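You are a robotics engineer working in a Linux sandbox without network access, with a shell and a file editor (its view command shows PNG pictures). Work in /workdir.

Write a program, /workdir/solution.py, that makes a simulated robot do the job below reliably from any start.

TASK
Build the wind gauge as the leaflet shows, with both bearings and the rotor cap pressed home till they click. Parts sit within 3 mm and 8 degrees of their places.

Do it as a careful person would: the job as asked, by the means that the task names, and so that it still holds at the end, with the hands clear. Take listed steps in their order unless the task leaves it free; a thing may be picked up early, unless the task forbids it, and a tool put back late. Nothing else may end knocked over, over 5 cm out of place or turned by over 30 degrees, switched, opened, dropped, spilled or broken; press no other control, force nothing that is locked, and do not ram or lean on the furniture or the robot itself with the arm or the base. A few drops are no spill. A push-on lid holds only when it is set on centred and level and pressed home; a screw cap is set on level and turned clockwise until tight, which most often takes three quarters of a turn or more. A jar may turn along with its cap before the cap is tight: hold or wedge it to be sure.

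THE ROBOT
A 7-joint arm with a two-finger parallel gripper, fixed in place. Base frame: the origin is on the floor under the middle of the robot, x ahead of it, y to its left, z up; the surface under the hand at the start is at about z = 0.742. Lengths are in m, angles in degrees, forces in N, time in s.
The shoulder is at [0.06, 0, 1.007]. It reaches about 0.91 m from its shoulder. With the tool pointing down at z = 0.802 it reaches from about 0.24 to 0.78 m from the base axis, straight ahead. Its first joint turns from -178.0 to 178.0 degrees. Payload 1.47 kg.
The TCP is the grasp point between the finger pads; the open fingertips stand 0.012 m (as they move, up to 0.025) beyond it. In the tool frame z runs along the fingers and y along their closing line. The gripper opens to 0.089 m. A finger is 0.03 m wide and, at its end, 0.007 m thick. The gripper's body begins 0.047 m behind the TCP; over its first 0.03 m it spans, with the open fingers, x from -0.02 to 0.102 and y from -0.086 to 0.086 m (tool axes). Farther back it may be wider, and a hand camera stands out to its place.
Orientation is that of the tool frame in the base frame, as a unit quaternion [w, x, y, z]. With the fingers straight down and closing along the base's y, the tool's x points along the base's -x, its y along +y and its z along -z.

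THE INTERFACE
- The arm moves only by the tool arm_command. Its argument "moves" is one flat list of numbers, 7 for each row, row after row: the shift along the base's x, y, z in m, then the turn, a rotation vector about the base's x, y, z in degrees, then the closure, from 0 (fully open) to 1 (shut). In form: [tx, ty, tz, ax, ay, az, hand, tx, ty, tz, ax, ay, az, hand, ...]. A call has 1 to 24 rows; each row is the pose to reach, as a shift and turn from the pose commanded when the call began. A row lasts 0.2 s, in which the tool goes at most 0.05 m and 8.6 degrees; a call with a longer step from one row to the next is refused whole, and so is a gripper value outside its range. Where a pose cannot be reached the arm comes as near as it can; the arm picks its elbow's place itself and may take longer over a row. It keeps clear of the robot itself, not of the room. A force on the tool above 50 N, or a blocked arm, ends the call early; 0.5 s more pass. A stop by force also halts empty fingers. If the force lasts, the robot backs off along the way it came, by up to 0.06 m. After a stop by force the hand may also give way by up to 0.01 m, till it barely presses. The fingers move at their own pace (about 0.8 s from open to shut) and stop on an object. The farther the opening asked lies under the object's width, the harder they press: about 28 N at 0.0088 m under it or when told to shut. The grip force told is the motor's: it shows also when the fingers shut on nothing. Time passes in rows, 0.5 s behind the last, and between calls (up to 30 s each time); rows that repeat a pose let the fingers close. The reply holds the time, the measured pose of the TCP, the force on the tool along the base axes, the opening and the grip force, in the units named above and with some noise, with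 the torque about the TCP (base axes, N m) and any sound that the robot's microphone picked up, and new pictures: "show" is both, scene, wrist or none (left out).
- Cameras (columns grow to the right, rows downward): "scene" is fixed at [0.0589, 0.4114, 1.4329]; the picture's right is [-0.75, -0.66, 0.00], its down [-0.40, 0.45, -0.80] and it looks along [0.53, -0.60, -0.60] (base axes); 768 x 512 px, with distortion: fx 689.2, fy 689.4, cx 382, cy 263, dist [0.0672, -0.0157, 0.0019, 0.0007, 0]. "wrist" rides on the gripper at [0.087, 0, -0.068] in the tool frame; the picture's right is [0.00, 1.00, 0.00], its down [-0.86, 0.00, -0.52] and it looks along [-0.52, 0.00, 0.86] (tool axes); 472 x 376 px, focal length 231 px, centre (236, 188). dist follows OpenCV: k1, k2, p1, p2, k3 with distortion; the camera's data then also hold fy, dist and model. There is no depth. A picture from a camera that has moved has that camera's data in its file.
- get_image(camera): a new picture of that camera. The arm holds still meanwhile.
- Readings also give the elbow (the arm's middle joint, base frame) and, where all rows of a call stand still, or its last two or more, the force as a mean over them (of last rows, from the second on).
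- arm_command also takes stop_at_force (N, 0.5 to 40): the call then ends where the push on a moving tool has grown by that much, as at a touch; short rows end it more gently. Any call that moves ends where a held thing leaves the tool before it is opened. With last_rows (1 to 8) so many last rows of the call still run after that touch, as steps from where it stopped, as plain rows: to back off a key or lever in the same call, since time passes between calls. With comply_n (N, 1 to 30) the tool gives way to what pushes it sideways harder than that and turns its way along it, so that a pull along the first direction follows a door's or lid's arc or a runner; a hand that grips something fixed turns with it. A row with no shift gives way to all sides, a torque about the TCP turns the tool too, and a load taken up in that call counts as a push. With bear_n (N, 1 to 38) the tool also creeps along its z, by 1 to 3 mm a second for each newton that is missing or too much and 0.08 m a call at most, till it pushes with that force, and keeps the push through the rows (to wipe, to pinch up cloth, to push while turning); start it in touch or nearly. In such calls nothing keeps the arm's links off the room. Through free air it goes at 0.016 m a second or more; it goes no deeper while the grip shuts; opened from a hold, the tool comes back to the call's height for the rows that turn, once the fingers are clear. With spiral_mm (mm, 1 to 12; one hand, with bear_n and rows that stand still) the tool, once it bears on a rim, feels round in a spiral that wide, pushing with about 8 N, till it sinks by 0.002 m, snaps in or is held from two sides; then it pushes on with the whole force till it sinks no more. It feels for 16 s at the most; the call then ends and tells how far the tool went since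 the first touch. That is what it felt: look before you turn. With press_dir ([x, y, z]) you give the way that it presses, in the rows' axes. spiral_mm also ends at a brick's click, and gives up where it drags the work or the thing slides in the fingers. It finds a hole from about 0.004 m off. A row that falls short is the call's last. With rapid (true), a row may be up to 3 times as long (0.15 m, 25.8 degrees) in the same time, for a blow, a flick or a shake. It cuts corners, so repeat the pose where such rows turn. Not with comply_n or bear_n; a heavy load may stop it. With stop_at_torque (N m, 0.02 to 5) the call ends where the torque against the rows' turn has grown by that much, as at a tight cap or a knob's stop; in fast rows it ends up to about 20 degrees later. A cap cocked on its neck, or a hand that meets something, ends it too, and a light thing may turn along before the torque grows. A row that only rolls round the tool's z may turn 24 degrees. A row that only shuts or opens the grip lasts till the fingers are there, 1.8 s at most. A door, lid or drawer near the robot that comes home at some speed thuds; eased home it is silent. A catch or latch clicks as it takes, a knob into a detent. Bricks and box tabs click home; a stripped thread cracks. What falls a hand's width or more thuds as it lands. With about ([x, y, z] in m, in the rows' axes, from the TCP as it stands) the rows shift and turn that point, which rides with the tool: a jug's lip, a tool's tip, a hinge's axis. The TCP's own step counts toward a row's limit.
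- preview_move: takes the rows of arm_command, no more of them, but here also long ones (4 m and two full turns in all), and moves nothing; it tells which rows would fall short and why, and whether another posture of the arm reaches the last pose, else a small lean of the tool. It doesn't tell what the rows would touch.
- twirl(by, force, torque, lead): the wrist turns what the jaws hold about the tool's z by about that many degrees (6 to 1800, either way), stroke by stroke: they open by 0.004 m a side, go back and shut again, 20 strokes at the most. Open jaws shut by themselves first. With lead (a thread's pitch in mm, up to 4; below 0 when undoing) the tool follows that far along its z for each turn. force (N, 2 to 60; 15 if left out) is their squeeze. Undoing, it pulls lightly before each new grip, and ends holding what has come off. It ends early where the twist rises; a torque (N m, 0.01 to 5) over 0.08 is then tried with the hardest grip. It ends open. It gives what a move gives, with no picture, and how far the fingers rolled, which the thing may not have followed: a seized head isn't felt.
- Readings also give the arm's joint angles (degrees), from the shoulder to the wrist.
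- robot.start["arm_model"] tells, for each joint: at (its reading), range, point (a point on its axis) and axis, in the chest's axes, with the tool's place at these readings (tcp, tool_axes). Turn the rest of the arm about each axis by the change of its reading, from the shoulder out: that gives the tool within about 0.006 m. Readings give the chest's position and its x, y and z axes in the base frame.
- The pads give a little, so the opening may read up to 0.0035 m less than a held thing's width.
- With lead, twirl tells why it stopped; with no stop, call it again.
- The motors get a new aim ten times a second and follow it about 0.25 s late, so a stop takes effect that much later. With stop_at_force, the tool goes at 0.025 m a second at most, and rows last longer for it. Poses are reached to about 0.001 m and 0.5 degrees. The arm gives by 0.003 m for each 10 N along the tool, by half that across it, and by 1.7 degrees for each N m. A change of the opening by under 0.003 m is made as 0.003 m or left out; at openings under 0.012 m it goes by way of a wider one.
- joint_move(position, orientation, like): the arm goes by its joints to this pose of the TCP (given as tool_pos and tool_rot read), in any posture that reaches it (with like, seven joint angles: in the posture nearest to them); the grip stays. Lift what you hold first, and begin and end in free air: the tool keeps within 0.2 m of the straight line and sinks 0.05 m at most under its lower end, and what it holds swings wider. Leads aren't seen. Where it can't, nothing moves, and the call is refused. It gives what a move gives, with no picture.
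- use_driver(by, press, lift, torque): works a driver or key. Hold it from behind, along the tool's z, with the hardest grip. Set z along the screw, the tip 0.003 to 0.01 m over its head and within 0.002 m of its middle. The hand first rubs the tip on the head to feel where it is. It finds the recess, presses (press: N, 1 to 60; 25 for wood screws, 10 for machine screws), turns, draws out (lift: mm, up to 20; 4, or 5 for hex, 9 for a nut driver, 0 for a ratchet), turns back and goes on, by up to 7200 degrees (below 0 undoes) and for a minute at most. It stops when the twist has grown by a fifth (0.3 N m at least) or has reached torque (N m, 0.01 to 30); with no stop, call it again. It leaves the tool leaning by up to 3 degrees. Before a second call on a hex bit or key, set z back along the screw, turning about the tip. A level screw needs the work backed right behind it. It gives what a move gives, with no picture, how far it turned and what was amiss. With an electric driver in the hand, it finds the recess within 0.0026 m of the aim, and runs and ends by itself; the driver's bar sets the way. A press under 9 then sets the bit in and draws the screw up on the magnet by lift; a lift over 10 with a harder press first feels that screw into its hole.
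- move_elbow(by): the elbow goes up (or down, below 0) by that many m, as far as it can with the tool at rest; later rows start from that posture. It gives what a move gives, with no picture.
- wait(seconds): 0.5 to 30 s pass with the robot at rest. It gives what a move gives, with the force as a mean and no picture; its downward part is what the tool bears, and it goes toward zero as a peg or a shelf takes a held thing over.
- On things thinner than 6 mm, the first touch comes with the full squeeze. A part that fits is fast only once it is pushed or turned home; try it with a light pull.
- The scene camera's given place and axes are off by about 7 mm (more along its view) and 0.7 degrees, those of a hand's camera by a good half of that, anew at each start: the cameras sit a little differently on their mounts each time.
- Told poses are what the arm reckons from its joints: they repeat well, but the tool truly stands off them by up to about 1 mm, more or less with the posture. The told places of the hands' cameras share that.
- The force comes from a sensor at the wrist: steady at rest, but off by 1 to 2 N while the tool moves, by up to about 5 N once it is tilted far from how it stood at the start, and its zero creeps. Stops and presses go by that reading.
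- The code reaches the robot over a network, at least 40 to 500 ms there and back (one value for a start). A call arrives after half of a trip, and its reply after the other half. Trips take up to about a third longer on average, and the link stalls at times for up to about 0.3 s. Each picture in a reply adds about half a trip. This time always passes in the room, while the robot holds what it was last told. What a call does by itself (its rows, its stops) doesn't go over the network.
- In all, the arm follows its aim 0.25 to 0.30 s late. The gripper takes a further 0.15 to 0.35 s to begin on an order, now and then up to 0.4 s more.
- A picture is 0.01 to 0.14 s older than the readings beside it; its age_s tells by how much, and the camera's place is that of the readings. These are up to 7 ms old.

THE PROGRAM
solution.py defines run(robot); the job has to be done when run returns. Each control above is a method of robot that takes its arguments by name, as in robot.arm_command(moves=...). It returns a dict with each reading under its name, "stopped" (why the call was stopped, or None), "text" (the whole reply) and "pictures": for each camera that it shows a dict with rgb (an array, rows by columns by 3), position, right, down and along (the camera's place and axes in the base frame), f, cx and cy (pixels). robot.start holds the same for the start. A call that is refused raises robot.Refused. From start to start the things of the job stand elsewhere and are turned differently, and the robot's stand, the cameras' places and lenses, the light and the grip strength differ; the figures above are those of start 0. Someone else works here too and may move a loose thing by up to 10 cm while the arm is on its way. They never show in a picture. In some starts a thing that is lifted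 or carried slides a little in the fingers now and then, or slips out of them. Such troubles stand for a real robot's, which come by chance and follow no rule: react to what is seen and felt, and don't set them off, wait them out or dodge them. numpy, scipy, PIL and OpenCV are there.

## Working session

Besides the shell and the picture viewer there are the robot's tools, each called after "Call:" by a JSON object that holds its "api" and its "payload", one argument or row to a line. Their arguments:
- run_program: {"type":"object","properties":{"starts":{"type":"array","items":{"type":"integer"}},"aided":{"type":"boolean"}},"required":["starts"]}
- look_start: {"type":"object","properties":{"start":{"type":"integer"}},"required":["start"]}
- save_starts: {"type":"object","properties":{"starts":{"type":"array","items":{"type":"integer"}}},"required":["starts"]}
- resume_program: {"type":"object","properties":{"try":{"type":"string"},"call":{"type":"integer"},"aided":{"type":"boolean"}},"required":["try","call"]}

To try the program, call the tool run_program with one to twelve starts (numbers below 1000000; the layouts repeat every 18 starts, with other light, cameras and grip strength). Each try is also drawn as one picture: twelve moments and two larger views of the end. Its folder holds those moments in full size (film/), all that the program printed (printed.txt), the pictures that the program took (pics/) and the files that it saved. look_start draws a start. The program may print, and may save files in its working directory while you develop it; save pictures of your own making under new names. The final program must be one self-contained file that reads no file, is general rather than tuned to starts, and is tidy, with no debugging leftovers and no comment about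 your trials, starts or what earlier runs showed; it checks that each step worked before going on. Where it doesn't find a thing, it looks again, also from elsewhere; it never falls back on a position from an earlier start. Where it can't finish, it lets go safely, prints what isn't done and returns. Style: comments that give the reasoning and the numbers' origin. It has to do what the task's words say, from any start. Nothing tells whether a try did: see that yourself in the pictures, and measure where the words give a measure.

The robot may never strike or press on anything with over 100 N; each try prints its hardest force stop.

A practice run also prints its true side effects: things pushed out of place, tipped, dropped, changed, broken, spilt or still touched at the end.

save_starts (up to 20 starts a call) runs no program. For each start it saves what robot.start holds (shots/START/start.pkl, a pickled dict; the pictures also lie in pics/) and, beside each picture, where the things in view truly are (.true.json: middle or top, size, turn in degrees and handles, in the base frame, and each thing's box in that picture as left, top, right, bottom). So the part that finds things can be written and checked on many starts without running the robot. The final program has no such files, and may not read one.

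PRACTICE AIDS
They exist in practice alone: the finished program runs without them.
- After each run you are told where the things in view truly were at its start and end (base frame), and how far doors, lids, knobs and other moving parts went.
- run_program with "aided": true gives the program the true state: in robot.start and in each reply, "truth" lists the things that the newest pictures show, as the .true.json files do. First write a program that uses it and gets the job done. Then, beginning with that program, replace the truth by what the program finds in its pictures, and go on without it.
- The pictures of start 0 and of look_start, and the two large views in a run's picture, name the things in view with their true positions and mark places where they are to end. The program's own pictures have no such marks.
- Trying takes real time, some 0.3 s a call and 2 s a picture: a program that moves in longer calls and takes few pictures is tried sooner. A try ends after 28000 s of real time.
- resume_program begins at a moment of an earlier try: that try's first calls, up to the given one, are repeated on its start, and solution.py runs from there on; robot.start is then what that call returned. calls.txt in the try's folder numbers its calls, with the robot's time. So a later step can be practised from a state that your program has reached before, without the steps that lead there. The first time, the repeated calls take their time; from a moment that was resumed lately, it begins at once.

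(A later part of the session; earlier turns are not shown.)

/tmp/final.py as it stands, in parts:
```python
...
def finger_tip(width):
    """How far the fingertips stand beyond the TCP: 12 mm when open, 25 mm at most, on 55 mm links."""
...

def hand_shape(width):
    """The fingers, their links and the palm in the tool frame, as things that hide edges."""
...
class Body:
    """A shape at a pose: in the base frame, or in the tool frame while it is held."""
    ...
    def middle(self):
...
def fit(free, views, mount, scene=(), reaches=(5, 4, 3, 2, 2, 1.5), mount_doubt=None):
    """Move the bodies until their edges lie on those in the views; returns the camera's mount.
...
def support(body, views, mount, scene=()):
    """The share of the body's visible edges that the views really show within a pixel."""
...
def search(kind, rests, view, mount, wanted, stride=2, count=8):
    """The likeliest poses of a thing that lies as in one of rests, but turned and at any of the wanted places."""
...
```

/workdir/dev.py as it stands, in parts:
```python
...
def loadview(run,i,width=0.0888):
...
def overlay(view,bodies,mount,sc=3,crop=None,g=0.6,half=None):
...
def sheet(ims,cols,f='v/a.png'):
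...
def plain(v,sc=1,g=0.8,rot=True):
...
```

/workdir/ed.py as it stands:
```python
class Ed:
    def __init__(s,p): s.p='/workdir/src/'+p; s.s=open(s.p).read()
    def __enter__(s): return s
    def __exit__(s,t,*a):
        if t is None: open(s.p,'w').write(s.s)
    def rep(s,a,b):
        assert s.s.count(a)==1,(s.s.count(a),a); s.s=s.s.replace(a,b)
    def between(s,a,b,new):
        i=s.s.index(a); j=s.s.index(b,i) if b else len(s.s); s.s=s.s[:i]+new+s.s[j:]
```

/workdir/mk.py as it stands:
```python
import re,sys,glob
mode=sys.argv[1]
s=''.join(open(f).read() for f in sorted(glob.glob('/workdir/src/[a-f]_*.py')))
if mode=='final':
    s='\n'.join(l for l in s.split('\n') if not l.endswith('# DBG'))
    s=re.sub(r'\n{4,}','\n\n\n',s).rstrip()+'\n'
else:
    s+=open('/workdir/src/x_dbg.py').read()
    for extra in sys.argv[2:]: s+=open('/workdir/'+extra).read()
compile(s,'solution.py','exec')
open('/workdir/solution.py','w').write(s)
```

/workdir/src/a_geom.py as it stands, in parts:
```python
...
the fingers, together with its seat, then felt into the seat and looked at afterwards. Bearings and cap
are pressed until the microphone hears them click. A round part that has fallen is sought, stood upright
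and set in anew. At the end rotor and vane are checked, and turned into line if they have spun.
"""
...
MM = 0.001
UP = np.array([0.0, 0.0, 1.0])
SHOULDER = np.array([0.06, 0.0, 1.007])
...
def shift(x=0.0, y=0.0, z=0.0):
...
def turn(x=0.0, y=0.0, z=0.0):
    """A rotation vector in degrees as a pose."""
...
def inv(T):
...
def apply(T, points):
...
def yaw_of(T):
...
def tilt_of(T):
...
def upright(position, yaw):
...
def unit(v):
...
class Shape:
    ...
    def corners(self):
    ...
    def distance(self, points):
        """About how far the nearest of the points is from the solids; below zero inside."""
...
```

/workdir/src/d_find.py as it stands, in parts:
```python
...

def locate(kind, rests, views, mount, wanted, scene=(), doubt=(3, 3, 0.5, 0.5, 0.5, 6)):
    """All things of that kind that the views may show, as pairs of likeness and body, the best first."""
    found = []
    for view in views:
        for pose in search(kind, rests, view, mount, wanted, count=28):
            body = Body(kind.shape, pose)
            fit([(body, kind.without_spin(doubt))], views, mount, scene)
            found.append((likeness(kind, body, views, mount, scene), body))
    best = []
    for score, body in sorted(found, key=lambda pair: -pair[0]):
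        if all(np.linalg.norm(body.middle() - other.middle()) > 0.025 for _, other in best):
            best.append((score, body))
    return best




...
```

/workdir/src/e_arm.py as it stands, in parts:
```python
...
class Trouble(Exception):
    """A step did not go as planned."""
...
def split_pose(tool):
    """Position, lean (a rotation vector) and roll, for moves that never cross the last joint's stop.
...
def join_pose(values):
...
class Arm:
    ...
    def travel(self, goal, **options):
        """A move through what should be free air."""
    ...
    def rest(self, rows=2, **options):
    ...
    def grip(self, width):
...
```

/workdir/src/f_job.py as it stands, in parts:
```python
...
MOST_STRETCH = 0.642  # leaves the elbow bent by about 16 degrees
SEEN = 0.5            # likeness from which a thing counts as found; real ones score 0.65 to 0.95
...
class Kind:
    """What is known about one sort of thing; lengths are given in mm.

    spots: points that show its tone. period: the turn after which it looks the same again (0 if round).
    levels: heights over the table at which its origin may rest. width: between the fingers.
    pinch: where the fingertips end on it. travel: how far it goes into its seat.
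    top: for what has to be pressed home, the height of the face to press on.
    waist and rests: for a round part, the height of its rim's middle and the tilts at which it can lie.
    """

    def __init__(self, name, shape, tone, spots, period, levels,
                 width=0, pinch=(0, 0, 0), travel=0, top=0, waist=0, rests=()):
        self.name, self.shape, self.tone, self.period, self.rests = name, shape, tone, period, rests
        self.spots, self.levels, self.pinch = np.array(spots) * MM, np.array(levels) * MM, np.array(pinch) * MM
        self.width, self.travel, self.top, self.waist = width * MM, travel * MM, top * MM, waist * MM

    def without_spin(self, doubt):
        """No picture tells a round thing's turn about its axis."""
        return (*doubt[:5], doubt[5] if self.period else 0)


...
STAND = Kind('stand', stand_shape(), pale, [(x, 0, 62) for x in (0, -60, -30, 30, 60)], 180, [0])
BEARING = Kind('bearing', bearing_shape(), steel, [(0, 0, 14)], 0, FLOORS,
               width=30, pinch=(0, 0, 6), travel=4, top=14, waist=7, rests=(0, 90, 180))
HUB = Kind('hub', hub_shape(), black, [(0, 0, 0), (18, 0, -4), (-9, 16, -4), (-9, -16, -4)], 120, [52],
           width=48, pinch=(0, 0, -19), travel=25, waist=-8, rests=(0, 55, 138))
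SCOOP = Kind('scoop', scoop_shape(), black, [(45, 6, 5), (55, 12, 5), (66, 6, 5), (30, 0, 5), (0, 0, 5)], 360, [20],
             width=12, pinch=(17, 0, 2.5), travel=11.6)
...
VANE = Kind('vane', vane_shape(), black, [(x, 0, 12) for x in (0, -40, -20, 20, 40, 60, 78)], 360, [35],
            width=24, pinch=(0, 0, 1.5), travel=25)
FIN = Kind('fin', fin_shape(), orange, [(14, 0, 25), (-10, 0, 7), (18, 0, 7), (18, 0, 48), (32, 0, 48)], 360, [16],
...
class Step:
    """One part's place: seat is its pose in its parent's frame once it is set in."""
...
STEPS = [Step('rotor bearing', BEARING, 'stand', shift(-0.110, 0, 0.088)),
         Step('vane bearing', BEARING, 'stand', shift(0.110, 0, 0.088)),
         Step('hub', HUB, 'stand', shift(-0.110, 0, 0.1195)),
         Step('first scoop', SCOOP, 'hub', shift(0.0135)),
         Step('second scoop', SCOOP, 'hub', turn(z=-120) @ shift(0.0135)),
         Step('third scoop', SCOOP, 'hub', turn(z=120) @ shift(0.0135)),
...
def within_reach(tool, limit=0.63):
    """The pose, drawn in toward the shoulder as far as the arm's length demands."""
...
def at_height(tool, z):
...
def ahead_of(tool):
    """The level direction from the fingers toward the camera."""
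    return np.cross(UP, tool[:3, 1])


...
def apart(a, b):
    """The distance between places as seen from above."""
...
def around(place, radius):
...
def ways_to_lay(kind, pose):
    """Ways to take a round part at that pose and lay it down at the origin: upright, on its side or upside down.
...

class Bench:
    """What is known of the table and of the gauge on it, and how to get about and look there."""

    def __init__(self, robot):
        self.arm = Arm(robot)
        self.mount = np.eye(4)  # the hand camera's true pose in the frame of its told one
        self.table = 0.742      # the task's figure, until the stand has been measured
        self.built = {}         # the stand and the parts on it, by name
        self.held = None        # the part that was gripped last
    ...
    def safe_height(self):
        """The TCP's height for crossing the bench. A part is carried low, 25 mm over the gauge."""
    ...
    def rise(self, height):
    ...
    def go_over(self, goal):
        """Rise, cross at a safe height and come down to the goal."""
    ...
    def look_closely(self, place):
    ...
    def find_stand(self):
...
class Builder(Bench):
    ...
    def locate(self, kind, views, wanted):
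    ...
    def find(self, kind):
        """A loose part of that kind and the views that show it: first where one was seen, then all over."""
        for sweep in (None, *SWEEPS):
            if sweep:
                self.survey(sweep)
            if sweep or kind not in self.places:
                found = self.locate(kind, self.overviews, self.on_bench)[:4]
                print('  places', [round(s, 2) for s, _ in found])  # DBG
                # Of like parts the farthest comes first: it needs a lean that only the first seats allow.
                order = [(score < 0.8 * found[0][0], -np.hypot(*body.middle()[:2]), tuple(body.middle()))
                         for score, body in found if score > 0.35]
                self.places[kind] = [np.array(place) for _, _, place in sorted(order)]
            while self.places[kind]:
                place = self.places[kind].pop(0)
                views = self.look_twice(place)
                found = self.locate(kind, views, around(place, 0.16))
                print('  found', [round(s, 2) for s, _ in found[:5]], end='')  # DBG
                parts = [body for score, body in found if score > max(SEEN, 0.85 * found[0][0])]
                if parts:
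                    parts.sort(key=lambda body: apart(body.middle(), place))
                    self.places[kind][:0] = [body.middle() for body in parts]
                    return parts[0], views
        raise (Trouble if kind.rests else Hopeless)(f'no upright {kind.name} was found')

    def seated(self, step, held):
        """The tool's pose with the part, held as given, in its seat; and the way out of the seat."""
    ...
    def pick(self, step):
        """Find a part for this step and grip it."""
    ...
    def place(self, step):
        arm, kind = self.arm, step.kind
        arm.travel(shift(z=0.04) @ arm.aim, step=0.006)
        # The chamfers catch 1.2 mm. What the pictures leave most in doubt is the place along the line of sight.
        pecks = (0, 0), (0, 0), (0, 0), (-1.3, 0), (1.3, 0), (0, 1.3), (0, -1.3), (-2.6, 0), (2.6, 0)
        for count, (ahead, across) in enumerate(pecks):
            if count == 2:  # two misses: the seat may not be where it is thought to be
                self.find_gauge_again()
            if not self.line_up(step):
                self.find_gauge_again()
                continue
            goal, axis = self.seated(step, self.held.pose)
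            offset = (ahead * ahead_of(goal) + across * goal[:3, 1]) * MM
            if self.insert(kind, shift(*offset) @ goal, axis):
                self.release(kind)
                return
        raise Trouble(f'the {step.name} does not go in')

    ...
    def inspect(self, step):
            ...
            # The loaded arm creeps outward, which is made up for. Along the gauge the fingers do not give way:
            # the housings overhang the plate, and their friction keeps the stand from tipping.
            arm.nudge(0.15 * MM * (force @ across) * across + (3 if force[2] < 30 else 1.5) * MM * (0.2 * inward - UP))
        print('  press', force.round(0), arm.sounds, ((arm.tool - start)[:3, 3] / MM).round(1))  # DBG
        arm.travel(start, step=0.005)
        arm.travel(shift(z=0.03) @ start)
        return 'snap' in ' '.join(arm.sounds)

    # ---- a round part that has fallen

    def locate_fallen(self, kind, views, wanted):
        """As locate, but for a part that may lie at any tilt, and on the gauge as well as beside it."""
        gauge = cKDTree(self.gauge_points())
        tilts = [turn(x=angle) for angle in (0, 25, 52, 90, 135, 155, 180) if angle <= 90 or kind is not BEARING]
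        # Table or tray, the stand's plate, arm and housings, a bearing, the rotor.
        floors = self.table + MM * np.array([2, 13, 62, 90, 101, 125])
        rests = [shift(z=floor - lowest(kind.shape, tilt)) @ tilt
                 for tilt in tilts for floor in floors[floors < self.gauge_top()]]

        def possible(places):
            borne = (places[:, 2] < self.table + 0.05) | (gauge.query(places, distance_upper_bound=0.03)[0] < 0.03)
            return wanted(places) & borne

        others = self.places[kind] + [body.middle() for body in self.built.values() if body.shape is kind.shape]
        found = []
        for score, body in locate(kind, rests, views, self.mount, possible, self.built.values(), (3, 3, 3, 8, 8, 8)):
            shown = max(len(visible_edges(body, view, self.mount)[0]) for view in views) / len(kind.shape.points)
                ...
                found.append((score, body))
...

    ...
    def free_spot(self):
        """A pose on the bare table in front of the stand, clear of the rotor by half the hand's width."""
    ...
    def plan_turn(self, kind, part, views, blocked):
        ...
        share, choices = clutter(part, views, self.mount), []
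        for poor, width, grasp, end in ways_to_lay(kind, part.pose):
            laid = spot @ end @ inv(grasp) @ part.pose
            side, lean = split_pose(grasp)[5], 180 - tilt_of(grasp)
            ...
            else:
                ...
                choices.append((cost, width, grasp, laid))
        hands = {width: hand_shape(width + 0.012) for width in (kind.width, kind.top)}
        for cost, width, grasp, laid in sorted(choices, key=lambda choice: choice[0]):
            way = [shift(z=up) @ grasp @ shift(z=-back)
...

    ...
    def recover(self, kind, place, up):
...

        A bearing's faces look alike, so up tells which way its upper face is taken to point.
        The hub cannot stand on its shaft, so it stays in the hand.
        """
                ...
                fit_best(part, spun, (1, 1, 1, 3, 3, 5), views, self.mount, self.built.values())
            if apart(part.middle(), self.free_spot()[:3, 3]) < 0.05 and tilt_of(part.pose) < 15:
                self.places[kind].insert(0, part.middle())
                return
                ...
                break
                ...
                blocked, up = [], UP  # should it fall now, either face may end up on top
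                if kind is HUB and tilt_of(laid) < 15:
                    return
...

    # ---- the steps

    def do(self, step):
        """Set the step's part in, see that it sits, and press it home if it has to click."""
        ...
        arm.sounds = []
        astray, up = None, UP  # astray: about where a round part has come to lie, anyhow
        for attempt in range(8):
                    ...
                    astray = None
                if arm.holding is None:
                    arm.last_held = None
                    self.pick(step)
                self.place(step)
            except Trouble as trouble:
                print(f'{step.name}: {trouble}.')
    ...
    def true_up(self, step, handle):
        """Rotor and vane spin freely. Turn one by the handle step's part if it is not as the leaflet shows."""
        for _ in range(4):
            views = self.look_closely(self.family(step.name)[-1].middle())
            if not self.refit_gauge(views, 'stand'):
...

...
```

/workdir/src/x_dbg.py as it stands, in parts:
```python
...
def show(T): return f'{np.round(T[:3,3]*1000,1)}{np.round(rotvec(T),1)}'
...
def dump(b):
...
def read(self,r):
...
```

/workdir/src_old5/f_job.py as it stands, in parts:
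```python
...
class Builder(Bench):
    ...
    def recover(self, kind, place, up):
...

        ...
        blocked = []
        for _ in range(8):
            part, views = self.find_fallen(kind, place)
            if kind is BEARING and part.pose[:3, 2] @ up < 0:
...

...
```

View /workdir/runs/031_start317/film.png

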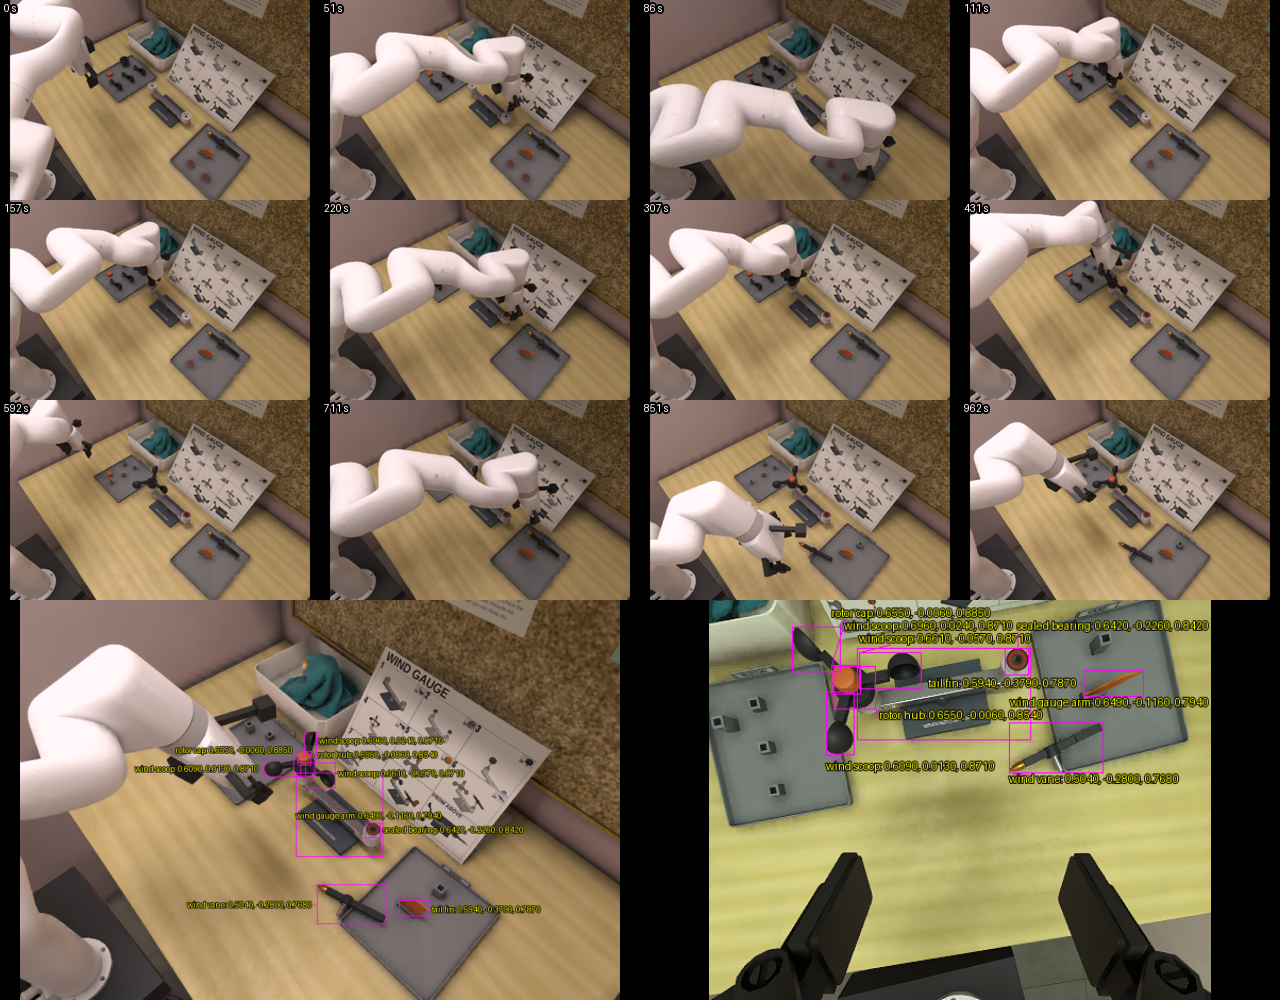

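```bash
cd /workdir && cat trk.py | head -60; cat dev.py | head -50; ls runs/031_start317/pics/*.png | tail -22 | xargs -n1 basename | tr '\n' ' '; cat runs/031_start317/pics/$(ls runs/031_start317/pics | grep json | tail -1)
```

```text
exec(open('dev.py').read()); exec(open('src/e_arm.py').read()); exec(open('src/f_job.py').read())
np.set_printoptions(suppress=True,linewidth=200,legacy='1.25')
MID=dict(bearing=[0,0,.007],hub=[0,0,-.0125],scoop=[.036,.0075,.005],cap=[0,0,.008],vane=[.0025,0,-.0036],fin=[.01,0,.023],arm=[0,0,.046])
K={k.name:k for k in (BEARING,HUB,SCOOP,CAP,VANE,FIN)}
def ref(kind,part,v,m):
    holder=Body(Shape().box(-25,25,25,-60,{'hub':-17}.get(kind.name,-1.5)),v.tool@part.pose)
    fit([(part,(1,1,0.1,0.5,0.5,1 if kind.period else 0))],[v],m,[holder] if kind.period else [],reaches=(3,2,2,1.5))
def track(kind,part,v,m):
    res=[]
    pitch=0.7 if kind in (SCOOP,FIN) else 2
    for dz in (0,2,4,6):
        for yaw in ((0,-6,6) if kind is HUB else (0,)):
            t=Body(part.shape,shift(z=dz*MM)@part.pose@turn(z=yaw),True)
            fit([(t,(0.1,0.5,2,0.5,pitch,4 if kind is HUB else 1 if kind.period else 0))],[v],m,reaches=(3,3,2,2,1.5,1.5))
            res.append((support(t,[v],m),t))
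    sc=[round(s,2) for s,_ in res]
    part.pose=max(res,key=lambda r:r[0]-0.01*np.linalg.norm(r[1].middle()-part.middle())/MM)[1].pose
    return sc
if __name__=='__main__':
  for d in sorted(glob.glob(f'runs/{sys.argv[1]}')):
    vs,m=loadrun(d); print(d)
    for v in vs:
        l=v.log
        if 'kind' not in l or (len(sys.argv)>2 and l['kind'] not in sys.argv[2:]): continue
        kind=K[l['kind']]
        if l['what']=='grip':
            part=Body(kind.shape,l['held'].copy(),True); ref(kind,part,v,m); p0=Body(kind.shape,part.pose.copy(),True); sc=[round(support(part,[v],m),2)]; cnt=0
            print(f'{v.n:4d}',l['kind'],((part.middle()-Body(kind.shape,l['held']).middle())*1000).round(1),end=' ')
        else: sc=track(kind,part,v,m); cnt+=1
        ts=[t for t in l['truth'] if t['name'].endswith(l['kind'])]
        c=apply(v.tool@part.pose,MID[kind.name]); t=min(ts,key=lambda t:np.linalg.norm(c-t['centre']))
        if cnt==0: print('err',((c-t['centre'])*1000).round(1),sc,end=' | ')
        if cnt==3: print(((part.middle()-p0.middle())*1000).round(1),rotvec(part.pose@inv(p0.pose)).round(1),max(sc),'err',((c-t['centre'])*1000).round(1),'tilt',t['tilt'],round(tilt_of(v.tool@part.pose),1),'yaw',round(wrap(yaw_of(v.tool@part.pose)-t['yaw'],kind.period or .01),1))
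import json,glob,os,pickle,sys
for _f in ('a_geom','b_shapes','c_vision','d_find'):
    if os.path.exists(f'/workdir/src/{_f}.py'): exec(open(f'/workdir/src/{_f}.py').read())
np.set_printoptions(precision=4,suppress=True,linewidth=170)
CAM_T=shift(0.0859,-0.0018,-0.0669); CAM_T[:3,:3]=np.array([[0,1,0],[-0.8557,0,-0.5175],[-0.5175,0,0.8557]]).T
def loadview(run,i,width=0.0888):
    p=json.load(open(f'{run}/pics/{i:03d}_wrist.json')); p['rgb']=cv2.imread(f'{run}/pics/{i:03d}_wrist.png')[...,::-1].copy()
    v=View({'pictures':{'wrist':p},'tool':None,'width':width}); v.tool=v.camera@inv(CAM_T); v.n=i
    return v
def overlay(view,bodies,mount,sc=3,crop=None,g=0.6,half=None):
    im=(255*(view.rgb[...,::-1]/255.)**g).astype(np.uint8)
    im=cv2.resize(im,None,fx=sc,fy=sc,interpolation=cv2.INTER_CUBIC)
    for b in bodies:
        _,_,px,_=visible_edges(b,view,mount,bodies)
        for p in (px+0.5)*sc-0.5: cv2.circle(im,(int(round(p[0])),int(round(p[1]))),1 if sc>=3 else 0,(0,255,0),-1)
    if crop is not None:
        c=view.pixels(apply(inv(view.camera@mount),crop))
        h=half or 60; c=np.clip(c,h,np.array([472,376])-h).astype(int)
        im=im[int((c[1]-h)*sc):int((c[1]-h)*sc)+int(2*h*sc),int((c[0]-h)*sc):int((c[0]-h)*sc)+int(2*h*sc)].copy()
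    cv2.putText(im,str(getattr(view,'n','')),(5,20),0,0.6,(0,255,255),2)
    return im
def sheet(ims,cols,f='v/a.png'):
    ims=list(ims)
    while len(ims)%cols: ims.append(ims[0]*0)
    cv2.imwrite(f,np.vstack([np.hstack(ims[i:i+cols]) for i in range(0,len(ims),cols)]))
def small(x): return shift(*x[:3])@turn(*np.degrees(x[3:]))
def show(T): return f'{np.round(T[:3,3]*1000,2)} {np.round(rotvec(T),2)}'
def loadrun(run):
    """Views of a try that saved log.pkl: list of View with .log, and the mount."""
    L,m=pickle.load(open(f'{run}/log.pkl','rb'))[:2]
    fs=sorted(glob.glob(f'{run}/pics/*_wrist.json'),key=lambda f:int(os.path.basename(f).split('_')[0]))[1:]
    vs=[]
    for l,f in zip(L,fs):
        n=int(os.path.basename(f).split('_')[0])
        p=json.load(open(f)); p['rgb']=cv2.imread(f[:-4]+'png')[...,::-1].copy()
        v=View({'pictures':{'wrist':p},'tool':l['tool'],'width':l['width']}); v.n=n; v.log=l
        assert np.linalg.norm(v.camera[:3,3]-l['cam'])<1e-3,(f,l['tag'])
        vs.append(v)
    return vs,m
def plain(v,sc=1,g=0.8,rot=True):
    im=(255*(v.rgb[...,::-1]/255.)**g).astype(np.uint8)
    if rot: im=im[::-1,::-1]
    im=cv2.resize(im,None,fx=sc,fy=sc,interpolation=cv2.INTER_CUBIC)
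    cv2.putText(im,str(v.n),(5,20),0,0.6,(0,255,255),2); return im
471_wrist.png 474_wrist.png 476_wrist.png 478_wrist.png 480_wrist.png 482_wrist.png 484_wrist.png 486_wrist.png 489_wrist.png 491_wrist.png 493_wrist.png 495_wrist.png 497_wrist.png 500_wrist.png 502_wrist.png 504_wrist.png 506_wrist.png 508_wrist.png 510_wrist.png 512_wrist.png 515_wrist.png 517_wrist.png {"position": [0.4772, -0.3823, 1.0324], "right": [-0.6773, -0.7357, 0.0005], "down": [-0.702, 0.6465, 0.2988], "along": [-0.2201, 0.2021, -0.9543], "f": 231.1, "cx": 236.0, "cy": 188.0, "age_s": 0.039}
```

```bash
cd /workdir && python3 - <<'EOF'
exec(open('trk.py').read().split("if __name")[0])
run='runs/031_start317'
ns=sorted(int(os.path.basename(f).split('_')[0]) for f in glob.glob(run+'/pics/*_wrist.json'))
print(ns[-32:])
for n in ns[-30:-16]:
    v=loadview(run,n); print(n,v.tool[:3,3].round(3),round(180-tilt_of(v.tool)))
sheet([plain(loadview(run,n),0.8,0.7,False) for n in ns[-24:-18]],3)
EOF
sed -n 405,432p runs/031_start317/calls.txt | tr '\n' '|'
```

```text
[432, 434, 438, 441, 451, 461, 463, 465, 467, 469, 471, 474, 476, 478, 480, 482, 484, 486, 489, 491, 493, 495, 497, 500, 502, 504, 506, 508, 510, 512, 515, 517]
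438 [ 0.667 -0.389  0.881] 6
441 [ 0.67  -0.392  0.811] 6
451 [ 0.605 -0.182  0.924] 6
461 [ 0.637 -0.22   0.941] 20
463 [ 0.644 -0.244  0.943] 5
465 [ 0.606 -0.124  0.946] 14
467 [ 0.546 -0.279  0.947] 14
469 [ 0.652 -0.271  0.946] 14
471 [ 0.566 -0.411  0.946] 14
474 [ 0.565 -0.392  0.946] 14
476 [ 0.447 -0.508  0.946] 14
478 [ 0.608 -0.015  0.946] 14
480 [ 0.579 -0.178  0.946] 14
482 [0.585 0.243 1.068] 28
405 753.3 s arm_command|406 754.3 s arm_command|407 756.7 s arm_command|408 758.1 s arm_command|409 759.5 s arm_command|410 760.4 s arm_command|411 763.1 s arm_command|412 764.1 s arm_command|413 768.5 s arm_command|414 769.5 s arm_command|415 771.4 s arm_command|416 772.4 s arm_command|417 782.7 s arm_command|418 783.7 s arm_command|419 785.6 s arm_command|420 786.6 s arm_command|421 793.4 s arm_command|422 794.4 s arm_command|423 796.3 s arm_command|424 797.3 s arm_command|425 803.4 s arm_command|426 804.4 s arm_command|427 806.3 s arm_command|428 807.2 s arm_command|429 816.9 s arm_command|430 817.9 s arm_command|431 820.6 s arm_command|432 821.6 s arm_command|
```

View /workdir/v/a.png

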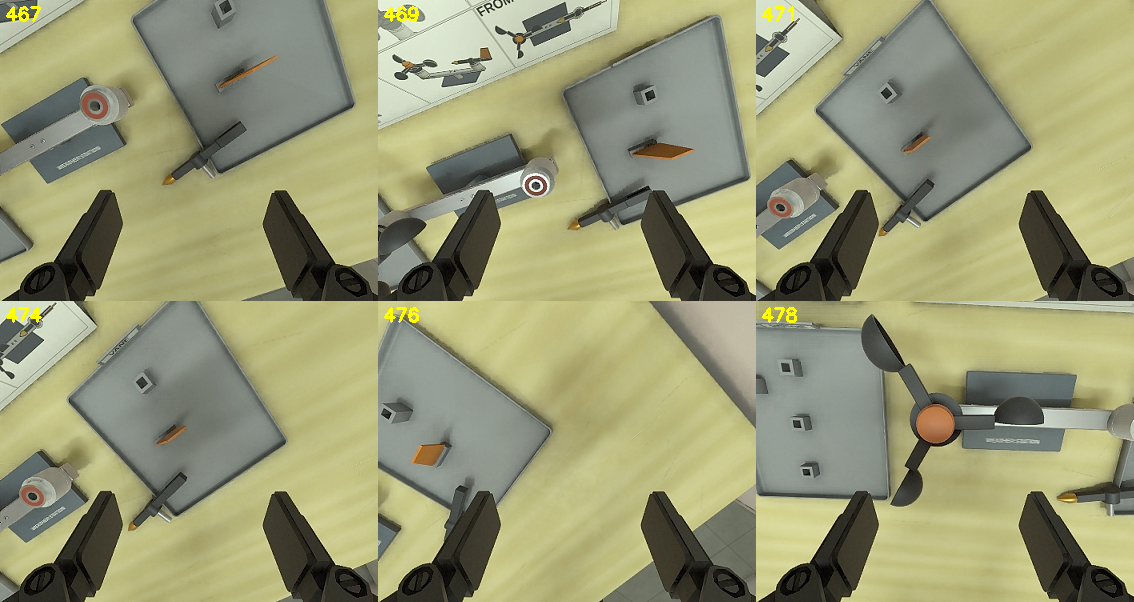

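```bash
cd /workdir && python3 - <<'EOF'
exec(open('trk.py').read().split("if __name")[0])
run='runs/031_start317'
sheet([plain(loadview(run,n),1.2,0.6,False) for n in (441,451)],2)
EOF
sed -n 385,404p runs/031_start317/calls.txt | cut -d' ' -f1,2,4 | tr '\n' '|'
```

```text
385 723.2 arm_command|386 724.3 arm_command|387 726.5 arm_command|388 727.5 arm_command|389 730.2 arm_command|390 732.2 arm_command|391 733.1 arm_command|392 734.5 arm_command|393 735.4 arm_command|394 736.4 arm_command|395 737.4 arm_command|396 739.4 arm_command|397 741.6 arm_command|398 743.1 arm_command|399 744.9 arm_command|400 746.1 arm_command|401 747.1 arm_command|402 749.1 arm_command|403 750.3 arm_command|404 751.6 arm_command|
```

View /workdir/v/a.png

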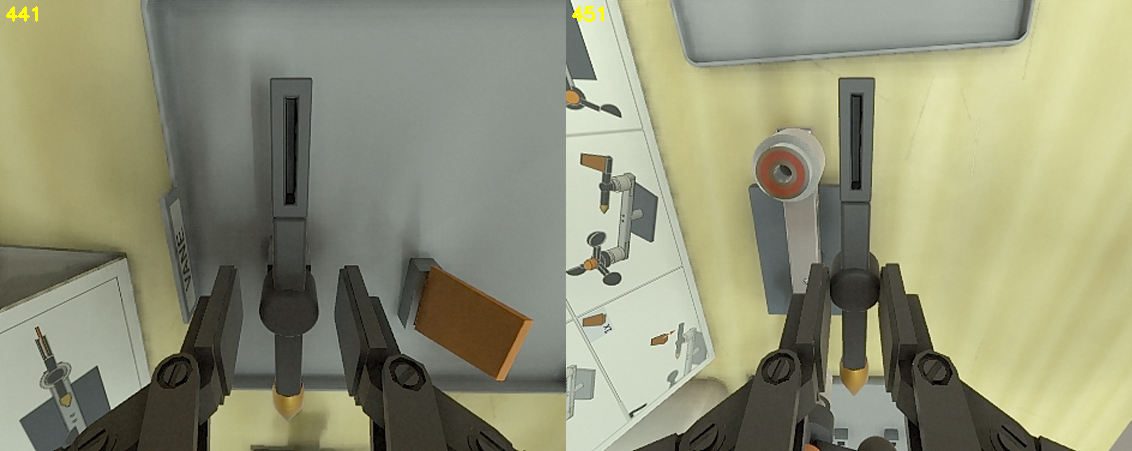

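```bash
cd /workdir && cat > /tmp/r322.py <<'EOF'
exec(open('trk.py').read().split("if __name")[0])
run='runs/031_start322'
ns=sorted(int(os.path.basename(f).split('_')[0]) for f in glob.glob(run+'/pics/*_wrist.json'))
vs=[loadview(run,n) for n in ns]
views=vs[4:11]
stand=Body(STAND.shape,upright([0.661,0.148,0.743],-81)); mount=np.eye(4)
free=[(stand,(10,10,10,0,0,5))]
for r in ((12,8,5,3),(8,5,3),(5,4,3,2,2,1.5)): mount=fit(free,views,mount,reaches=r,mount_doubt=(5,5,5,.6,.6,.6))
print(show(mount),show(stand.pose),support(stand,views,mount))
table=stand.pose[2,3]
print([(v.n,v.tool[:3,3].round(2).tolist()) for v in vs if v.tool[2,3]>1.03 or (v.tool[1,3]>0.27 and v.tool[2,3]>0.92)])
pickle.dump((mount,stand.pose),open('/tmp/m322.pkl','wb'))
def onb(places):
    x,y,_=apply(inv(stand.pose),places).T
    return (np.abs(x)<0.52)&(np.abs(y+0.1)<0.35)&(apart(places,SHOULDER)<0.92)
for s,b in locate(SCOOP,[shift(z=table+0.02)],vs[1:4],mount,onb,[stand])[:5]: print(round(s,2),b.middle().round(3),round(yaw_of(b.pose)),round(support(b,vs[1:4],mount),2))
EOF
python3 /tmp/r322.py
```

```text
[ 3.14 -1.   -6.58] [0.23 0.04 0.49] [660.95 148.53 743.33] [  0.     0.   -80.77] 0.7760058641433716
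[(0, [0.47, 0.02, 1.04]), (5, [0.59, 0.24, 1.06]), (7, [0.63, -0.08, 1.06]), (10, [0.5, -0.37, 1.06]), (291, [0.52, 0.53, 0.94]), (293, [0.63, 0.41, 0.94]), (344, [0.56, 0.46, 0.94]), (346, [0.66, 0.32, 0.94]), (387, [0.41, 0.42, 0.94]), (389, [0.52, 0.3, 0.94]), (424, [0.58, 0.28, 0.96]), (426, [0.6, 0.28, 0.96]), (429, [0.56, 0.46, 0.94]), (431, [0.66, 0.32, 0.94]), (434, [0.56, 0.46, 0.94]), (436, [0.66, 0.32, 0.94]), (440, [0.56, 0.46, 0.94]), (442, [0.66, 0.32, 0.94]), (445, [0.56, 0.46, 0.94]), (447, [0.66, 0.32, 0.94]), (450, [0.56, 0.46, 0.94]), (453, [0.66, 0.32, 0.94]), (456, [0.56, 0.46, 0.94]), (458, [0.66, 0.32, 0.94]), (461, [0.56, 0.46, 0.94]), (463, [0.66, 0.32, 0.94]), (466, [0.56, 0.46, 0.94]), (468, [0.66, 0.32, 0.94])]
0.76 [0.666 0.432 0.768] -81 0.76
0.75 [0.592 0.421 0.768] -80 0.75
0.4 [0.673 0.201 0.768] -80 0.46
0.35 [0.522 0.409 0.768] -88 0.35
0.35 [0.685 0.126 0.768] 101 0.48
```

```bash
cd /workdir && cat > /tmp/r322b.py <<'EOF'
exec(open('trk.py').read().split("if __name")[0])
run='runs/031_start322'
mount,sp=pickle.load(open('/tmp/m322.pkl','rb')); table=sp[2,3]
ims=[]
for pair,place in (((344,346),[0.666,0.432,0.768]),((387,389),[0.522,0.409,0.768]),((429,431),[0.666,0.432,0.768])):
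    vs=[loadview(run,n) for n in pair]
    f=locate(SCOOP,[shift(z=table+0.02)],vs,mount,around(np.array(place),0.16))[:4]
    print([(round(s,2),b.middle().round(3).tolist(),round(yaw_of(b.pose)),round(support(b,vs,mount),2)) for s,b in f])
    if pair[0]==344: ims=[overlay(v,[b for _,b in f[:3]],mount,sc=1.3) for v in vs]
sheet(ims,2)
EOF
python3 /tmp/r322b.py
```

```text
[(0.8, [0.517, 0.408, 0.768], -81, 0.8), (0.74, [0.591, 0.42, 0.768], -80, 0.74), (0.68, [0.665, 0.433, 0.768], -80, 0.68), (0.19, [0.687, 0.352, 0.768], -171, 0.34)]
[(0.79, [0.666, 0.432, 0.768], -80, 0.79), (0.76, [0.517, 0.408, 0.768], -81, 0.76), (0.62, [0.688, 0.394, 0.768], 113, 0.62), (0.25, [0.457, 0.479, 0.768], -80, 0.37)]
[(0.7, [0.665, 0.432, 0.768], -80, 0.7), (0.16, [0.709, 0.481, 0.768], 98, 0.33), (0.15, [0.712, 0.454, 0.768], 100, 0.36), (0.15, [0.752, 0.506, 0.768], -83, 0.28)]
```

View /workdir/v/a.png

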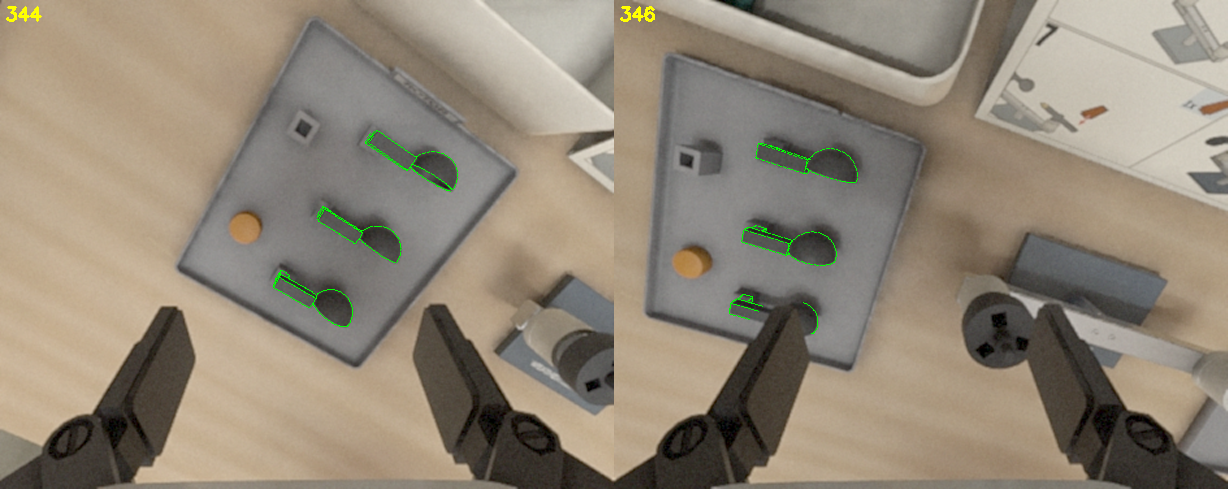

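```bash
cd /workdir && python3 - <<'EOF'
import glob,re,collections,numpy as np
N={'rotor bearing':2,'vane bearing':1,'hub':1,'first scoop':3,'second scoop':2,'third scoop':1,'cap':1,'vane':1,'fin':1}
T=collections.defaultdict(list);F=collections.defaultdict(list)
for f in sorted(glob.glob('runs/02[0-9]_*/printed.txt')):
    step=None
    for l in open(f):
        if l.startswith('=='): step=' '.join(l.split()[1:-1]); first=True
        m=re.search(r'found \[([^\]]+)\]',l)
        if m and step in N and first:
            first=False; s=[float(x) for x in m[1].split(',')]+[0,0,0]; n=N[step]
            if s[0]>0.5: T[step].append((round(s[n-1]/s[0],2),s[n-1])); F[step].append((s[n],round(s[n]/s[0],2)))
for k in N: print(k,len(T[k]),sorted(T[k])[:4],'| false',sorted(F[k])[::-1][:5])
EOF
```

```text
rotor bearing 37 [(0.78, 0.66), (0.84, 0.67), (0.86, 0.77), (0.86, 0.77)] | false [(0.12, 0.13), (0.11, 0.12), (0.11, 0.12), (0.11, 0.12), (0.11, 0.12)]
vane bearing 28 [(1.0, 0.78), (1.0, 0.85), (1.0, 0.85), (1.0, 0.87)] | false [(0.13, 0.14), (0.12, 0.13), (0.11, 0.12), (0.11, 0.12), (0.1, 0.11)]
hub 30 [(1.0, 0.73), (1.0, 0.74), (1.0, 0.76), (1.0, 0.77)] | false [(0.22, 0.27), (0.13, 0.16), (0, 0.0), (0, 0.0), (0, 0.0)]
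first scoop 14 [(0.85, 0.71), (0.89, 0.72), (0.9, 0.71), (0.92, 0.72)] | false [(0.6, 0.76), (0.45, 0.55), (0.4, 0.5), (0.31, 0.4), (0.31, 0.39)]
second scoop 16 [(0.94, 0.73), (0.94, 0.77), (0.95, 0.74), (0.95, 0.75)] | false [(0.27, 0.33), (0.26, 0.33), (0.24, 0.29), (0.23, 0.28), (0.22, 0.28)]
third scoop 16 [(1.0, 0.76), (1.0, 0.77), (1.0, 0.77), (1.0, 0.78)] | false [(0.38, 0.46), (0.37, 0.46), (0.37, 0.46), (0.36, 0.46), (0.35, 0.44)]
cap 25 [(1.0, 0.8), (1.0, 0.8), (1.0, 0.82), (1.0, 0.82)] | false [(0.12, 0.12), (0.11, 0.14), (0.06, 0.07), (0.06, 0.07), (0.05, 0.05)]
vane 14 [(1.0, 0.58), (1.0, 0.64), (1.0, 0.75), (1.0, 0.76)] | false [(0.53, 0.83), (0.52, 0.63), (0.51, 0.59), (0.49, 0.84), (0.48, 0.6)]
fin 16 [(1.0, 0.79), (1.0, 0.8), (1.0, 0.82), (1.0, 0.82)] | false [(0.37, 0.45), (0.3, 0.36), (0.29, 0.34), (0.27, 0.32), (0.26, 0.31)]
```

```bash
cd /workdir && cp -r src src_old6 && cat > /tmp/e6.py <<'EOF'
from ed import Ed
with Ed('d_find.py') as e:
    e.rep('''def locate(kind, rests''','''def overlap(a, b):
    """Whether two finds claim the same room, so that only one of them can be real."""
    return (np.linalg.norm(a.middle() - b.middle()) < 0.025
            or a.shape.distance(apply(inv(a.pose) @ b.pose, np.vstack([b.shape.points, b.shape.corners()]))) < -3 * MM)


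def locate(kind, rests''')
    e.rep("if all(np.linalg.norm(body.middle() - other.middle()) > 0.025 for _, other in best):","if not any(overlap(other, body) for _, other in best):")
with Ed('f_job.py') as e:
    e.rep('''                parts = [body for score, body in found if score > max(SEEN, 0.85 * found[0][0])]
                if parts:
                    parts.sort(key=lambda body: apart(body.middle(), place))
                    self.places[kind][:0] = [body.middle() for body in parts]
                    return parts[0], views
''','''                parts = [body for score, body in found if score > max(SEEN, 0.7 * found[0][0])]
                if parts:
                    parts.sort(key=lambda body: -np.hypot(*body.middle()[:2]))
                    self.places[kind][:0] = [body.middle() for body in parts]
                    return min(parts, key=lambda body: apart(body.middle(), place)), views
''')
    e.rep('''            width=24, pinch=(0, 0, 1.5), travel=25)''','''            width=24, pinch=(0, 0, 1.5), travel=25, waist=11.9, rests=(0, 90, 180, 270))''')
    e.rep("waist and rests: for a round part, the height of its rim's middle and the tilts at which it can lie.",
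          "waist and rests: for a part that can be picked up again after a fall, the height of the middle of its\n    rim or bar, and the tilts at which it can lie.")
    e.rep('''    return np.cross(UP, tool[:3, 1])
''','''    return unit(tool[:3, 0] * [1, 1, 0])
''')
    e.rep("(ahead * ahead_of(goal) + across * goal[:3, 1]) * MM","(ahead * ahead_of(goal) + across * np.cross(ahead_of(goal), UP)) * MM")
    e.rep('''class Bench:''','''def ways_to_lay_vane(pose):
    """As ways_to_lay. The pads fit on the vane's 12 mm bar between nose and boss, or on its tail.

    From its side it is brought upright; the camera should then be where it sees the shaft.
    From its back it is rolled by 60 degrees, so that it tips on its side when let go just over the table.
    """
    on_back = tilt_of(pose) > 135
    roll = 0 if on_back else np.copysign(90, pose[2, 1])
    laid = shift(z=0.034) @ turn(x=-120) if on_back else np.eye(4)
    for along, side in product((-0.034, 0.060), (0, 180)):
        hold = shift(along, 0, VANE.waist) @ turn(x=roll) @ turn(z=side) @ shift(z=4.5 * MM - finger_tip(0.012))
        for lean in (0, -20, 20):
            grasp = hold @ shift(z=finger_tip(0.012) - 0.25 * MM * abs(lean)) @ turn(y=lean) @ shift(z=-finger_tip(0.012))
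            yield abs(along) / 0.01 + 10 * (inv(grasp)[0, 3] < 0), 0.012, pose @ grasp, laid @ grasp


class Bench:''')
    e.rep('''        hold = shift(along, 0, VANE.waist) @ turn(x=roll) @ turn(z=side) @ shift(z=4.5 * MM - finger_tip(0.012))
        for lean in (0, -20, 20):
            grasp = hold @ shift(z=finger_tip(0.012) - 0.25 * MM * abs(lean)) @ turn(y=lean) @ shift(z=-finger_tip(0.012))
            yield abs(along) / 0.01 + 10 * (inv(grasp)[0, 3] < 0), 0.012, pose @ grasp, laid @ grasp
''','''        hold = shift(along, 0, VANE.waist) @ turn(x=roll) @ turn(z=side) @ shift(z=4.5 * MM - finger_tip(0.012))
        yield abs(along) / 0.01 + 10 * (inv(hold)[0, 3] < 0), 0.012, pose @ hold, laid @ hold
''')
    e.rep('''        tilts = [turn(x=angle) for angle in (0, 25, 52, 90, 135, 155, 180) if angle <= 90 or kind is not BEARING]
''','''        angles = {BEARING: (0, 25, 52, 90), VANE: VANE.rests}.get(kind, (0, 25, 52, 90, 135, 155, 180))
        tilts = [turn(x=angle) for angle in angles]
''')
    e.rep('''in ways_to_lay(kind, part.pose):
            laid =''','''in ways_to_lay_vane(part.pose) if kind is VANE else ways_to_lay(kind, part.pose):
            laid =''')
    e.rep('''        hands = {width: hand_shape(width + 0.012) for width in (kind.width, kind.top)}
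''','''        hands = {width: hand_shape(width + 0.012) for width in {choice[1] for choice in choices}}
''')
    e.rep('''            if apart(part.middle(), self.free_spot()[:3, 3]) < 0.05 and tilt_of(part.pose) < 15:
''','''            if tilt_of(part.pose) < 15 and (kind is VANE or apart(part.middle(), self.free_spot()[:3, 3]) < 0.05):
''')
    e.rep("if kind is HUB and tilt_of(laid) < 15:","if kind in (HUB, VANE) and tilt_of(laid) < 15:")
    e.rep("The hub cannot stand on its shaft, so it stays in the hand.","Hub and vane cannot stand on their shafts, so they stay in the hand.")
    e.rep('''    # ---- the steps
''','''    def place_sideways(self, step):
        """Set in a vane that was taken off its side, and so is held from above and below.

        The level hand has to come from the robot. Hence the vane goes in askew or reversed, and is then turned round.
        """
        askew = Step(step.name, VANE, step.parent, step.seat @ turn(z=-15 if self.held.pose[2, 1] > 0 else 165))
        clear = shift(z=0.13) @ self.seated(askew, self.held.pose)[0] @ shift(z=-0.06)
        self.go_over(clear)
        self.place(askew)
        self.arm.travel(clear)
        if self.inspect(askew):
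            self.true_up(step, step)

    # ---- the steps
''')
    e.rep('''                if arm.holding is None:
                    arm.last_held = None
                    self.pick(step)
                self.place(step)
''','''                sideways = kind is VANE and arm.holding is not None
                if arm.holding is None:
                    arm.last_held = None
                    self.pick(step)
                (self.place_sideways if sideways else self.place)(step)
''')
    e.rep("astray: about where a round part has come to lie, anyhow","astray: about where the part has come to lie, anyhow")
    e.rep("    # ---- a round part that has fallen","    # ---- a part that has fallen")
    e.rep('''        for _ in range(4):
            views = self.look_closely(self.family''','''        for _ in range(8):
            views = self.look_closely(self.family''')
with Ed('a_geom.py') as e:
    e.rep('''are pressed until the microphone hears them click. A round part that has fallen is sought, stood upright
and set in anew. At the end rotor and vane are checked, and turned into line if they have spun.''','''are pressed until the microphone hears them click. A fallen bearing, hub, cap or vane is sought, brought
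upright and set in anew. At the end rotor and vane are checked, and turned into line if they have spun.''')
EOF
PYTHONPATH=. python3 /tmp/e6.py && python3 /tmp/r322b.py
cat > drop4.py <<'EOF'

_line=Builder.line_up; DROPPED=set()
def line(self,step):
    if step.kind is VANE and step.name not in DROPPED:
        DROPPED.add(step.name); arm=self.arm
        rng=np.random.default_rng(int(arm.reply['clock']*10))
        goal,axis=self.seated(step,self.held.pose)
        goal=shift(*-0.04*(self.built['stand'].pose[:3,1]+ahead_of(goal)))@goal
        h=self.safe_height()+0.03; self.rise(h)
        a,c=split_pose(arm.aim),split_pose(within_reach(at_height(goal,h),MOST_STRETCH))
        p=join_pose(a+(c-a)*min(rng.uniform(0.0,1.3),1))
        arm.travel(within_reach(p@turn(x=rng.choice([0,-8,8]))))
        arm.grip(0.05); arm.rest(5); arm.grip(0)
        raise Trouble('SIMULATED DROP')
    return _line(self,step)
Builder.line_up=line
STEPS[:]=[STEPS[1],STEPS[7],STEPS[8]]
def build(self):
    self.find_stand()
    for step in STEPS:
        print('==',step.name,self.arm.reply['clock']); self.do(step); self.done.append(step)
Builder.build=build
EOF
python3 mk.py debug drop4.py; sed -i "s/print('.\\\\n'\*3+' '\*3000+'.')/print('.\\\\n'*3+' '*3000+'.')/" src/x_dbg.py
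```

```text
[(0.8, [0.517, 0.408, 0.768], -81, 0.8), (0.74, [0.591, 0.42, 0.768], -80, 0.74), (0.68, [0.665, 0.433, 0.768], -80, 0.68), (0.19, [0.687, 0.352, 0.768], -171, 0.34)]
[(0.79, [0.666, 0.432, 0.768], -80, 0.79), (0.76, [0.517, 0.408, 0.768], -81, 0.76), (0.62, [0.688, 0.394, 0.768], 113, 0.62), (0.25, [0.457, 0.479, 0.768], -80, 0.37)]
[(0.7, [0.665, 0.432, 0.768], -80, 0.7), (0.16, [0.709, 0.481, 0.768], 98, 0.33), (0.15, [0.752, 0.506, 0.768], -83, 0.28), (0.14, [0.785, 0.31, 0.768], 105, 0.29)]
```

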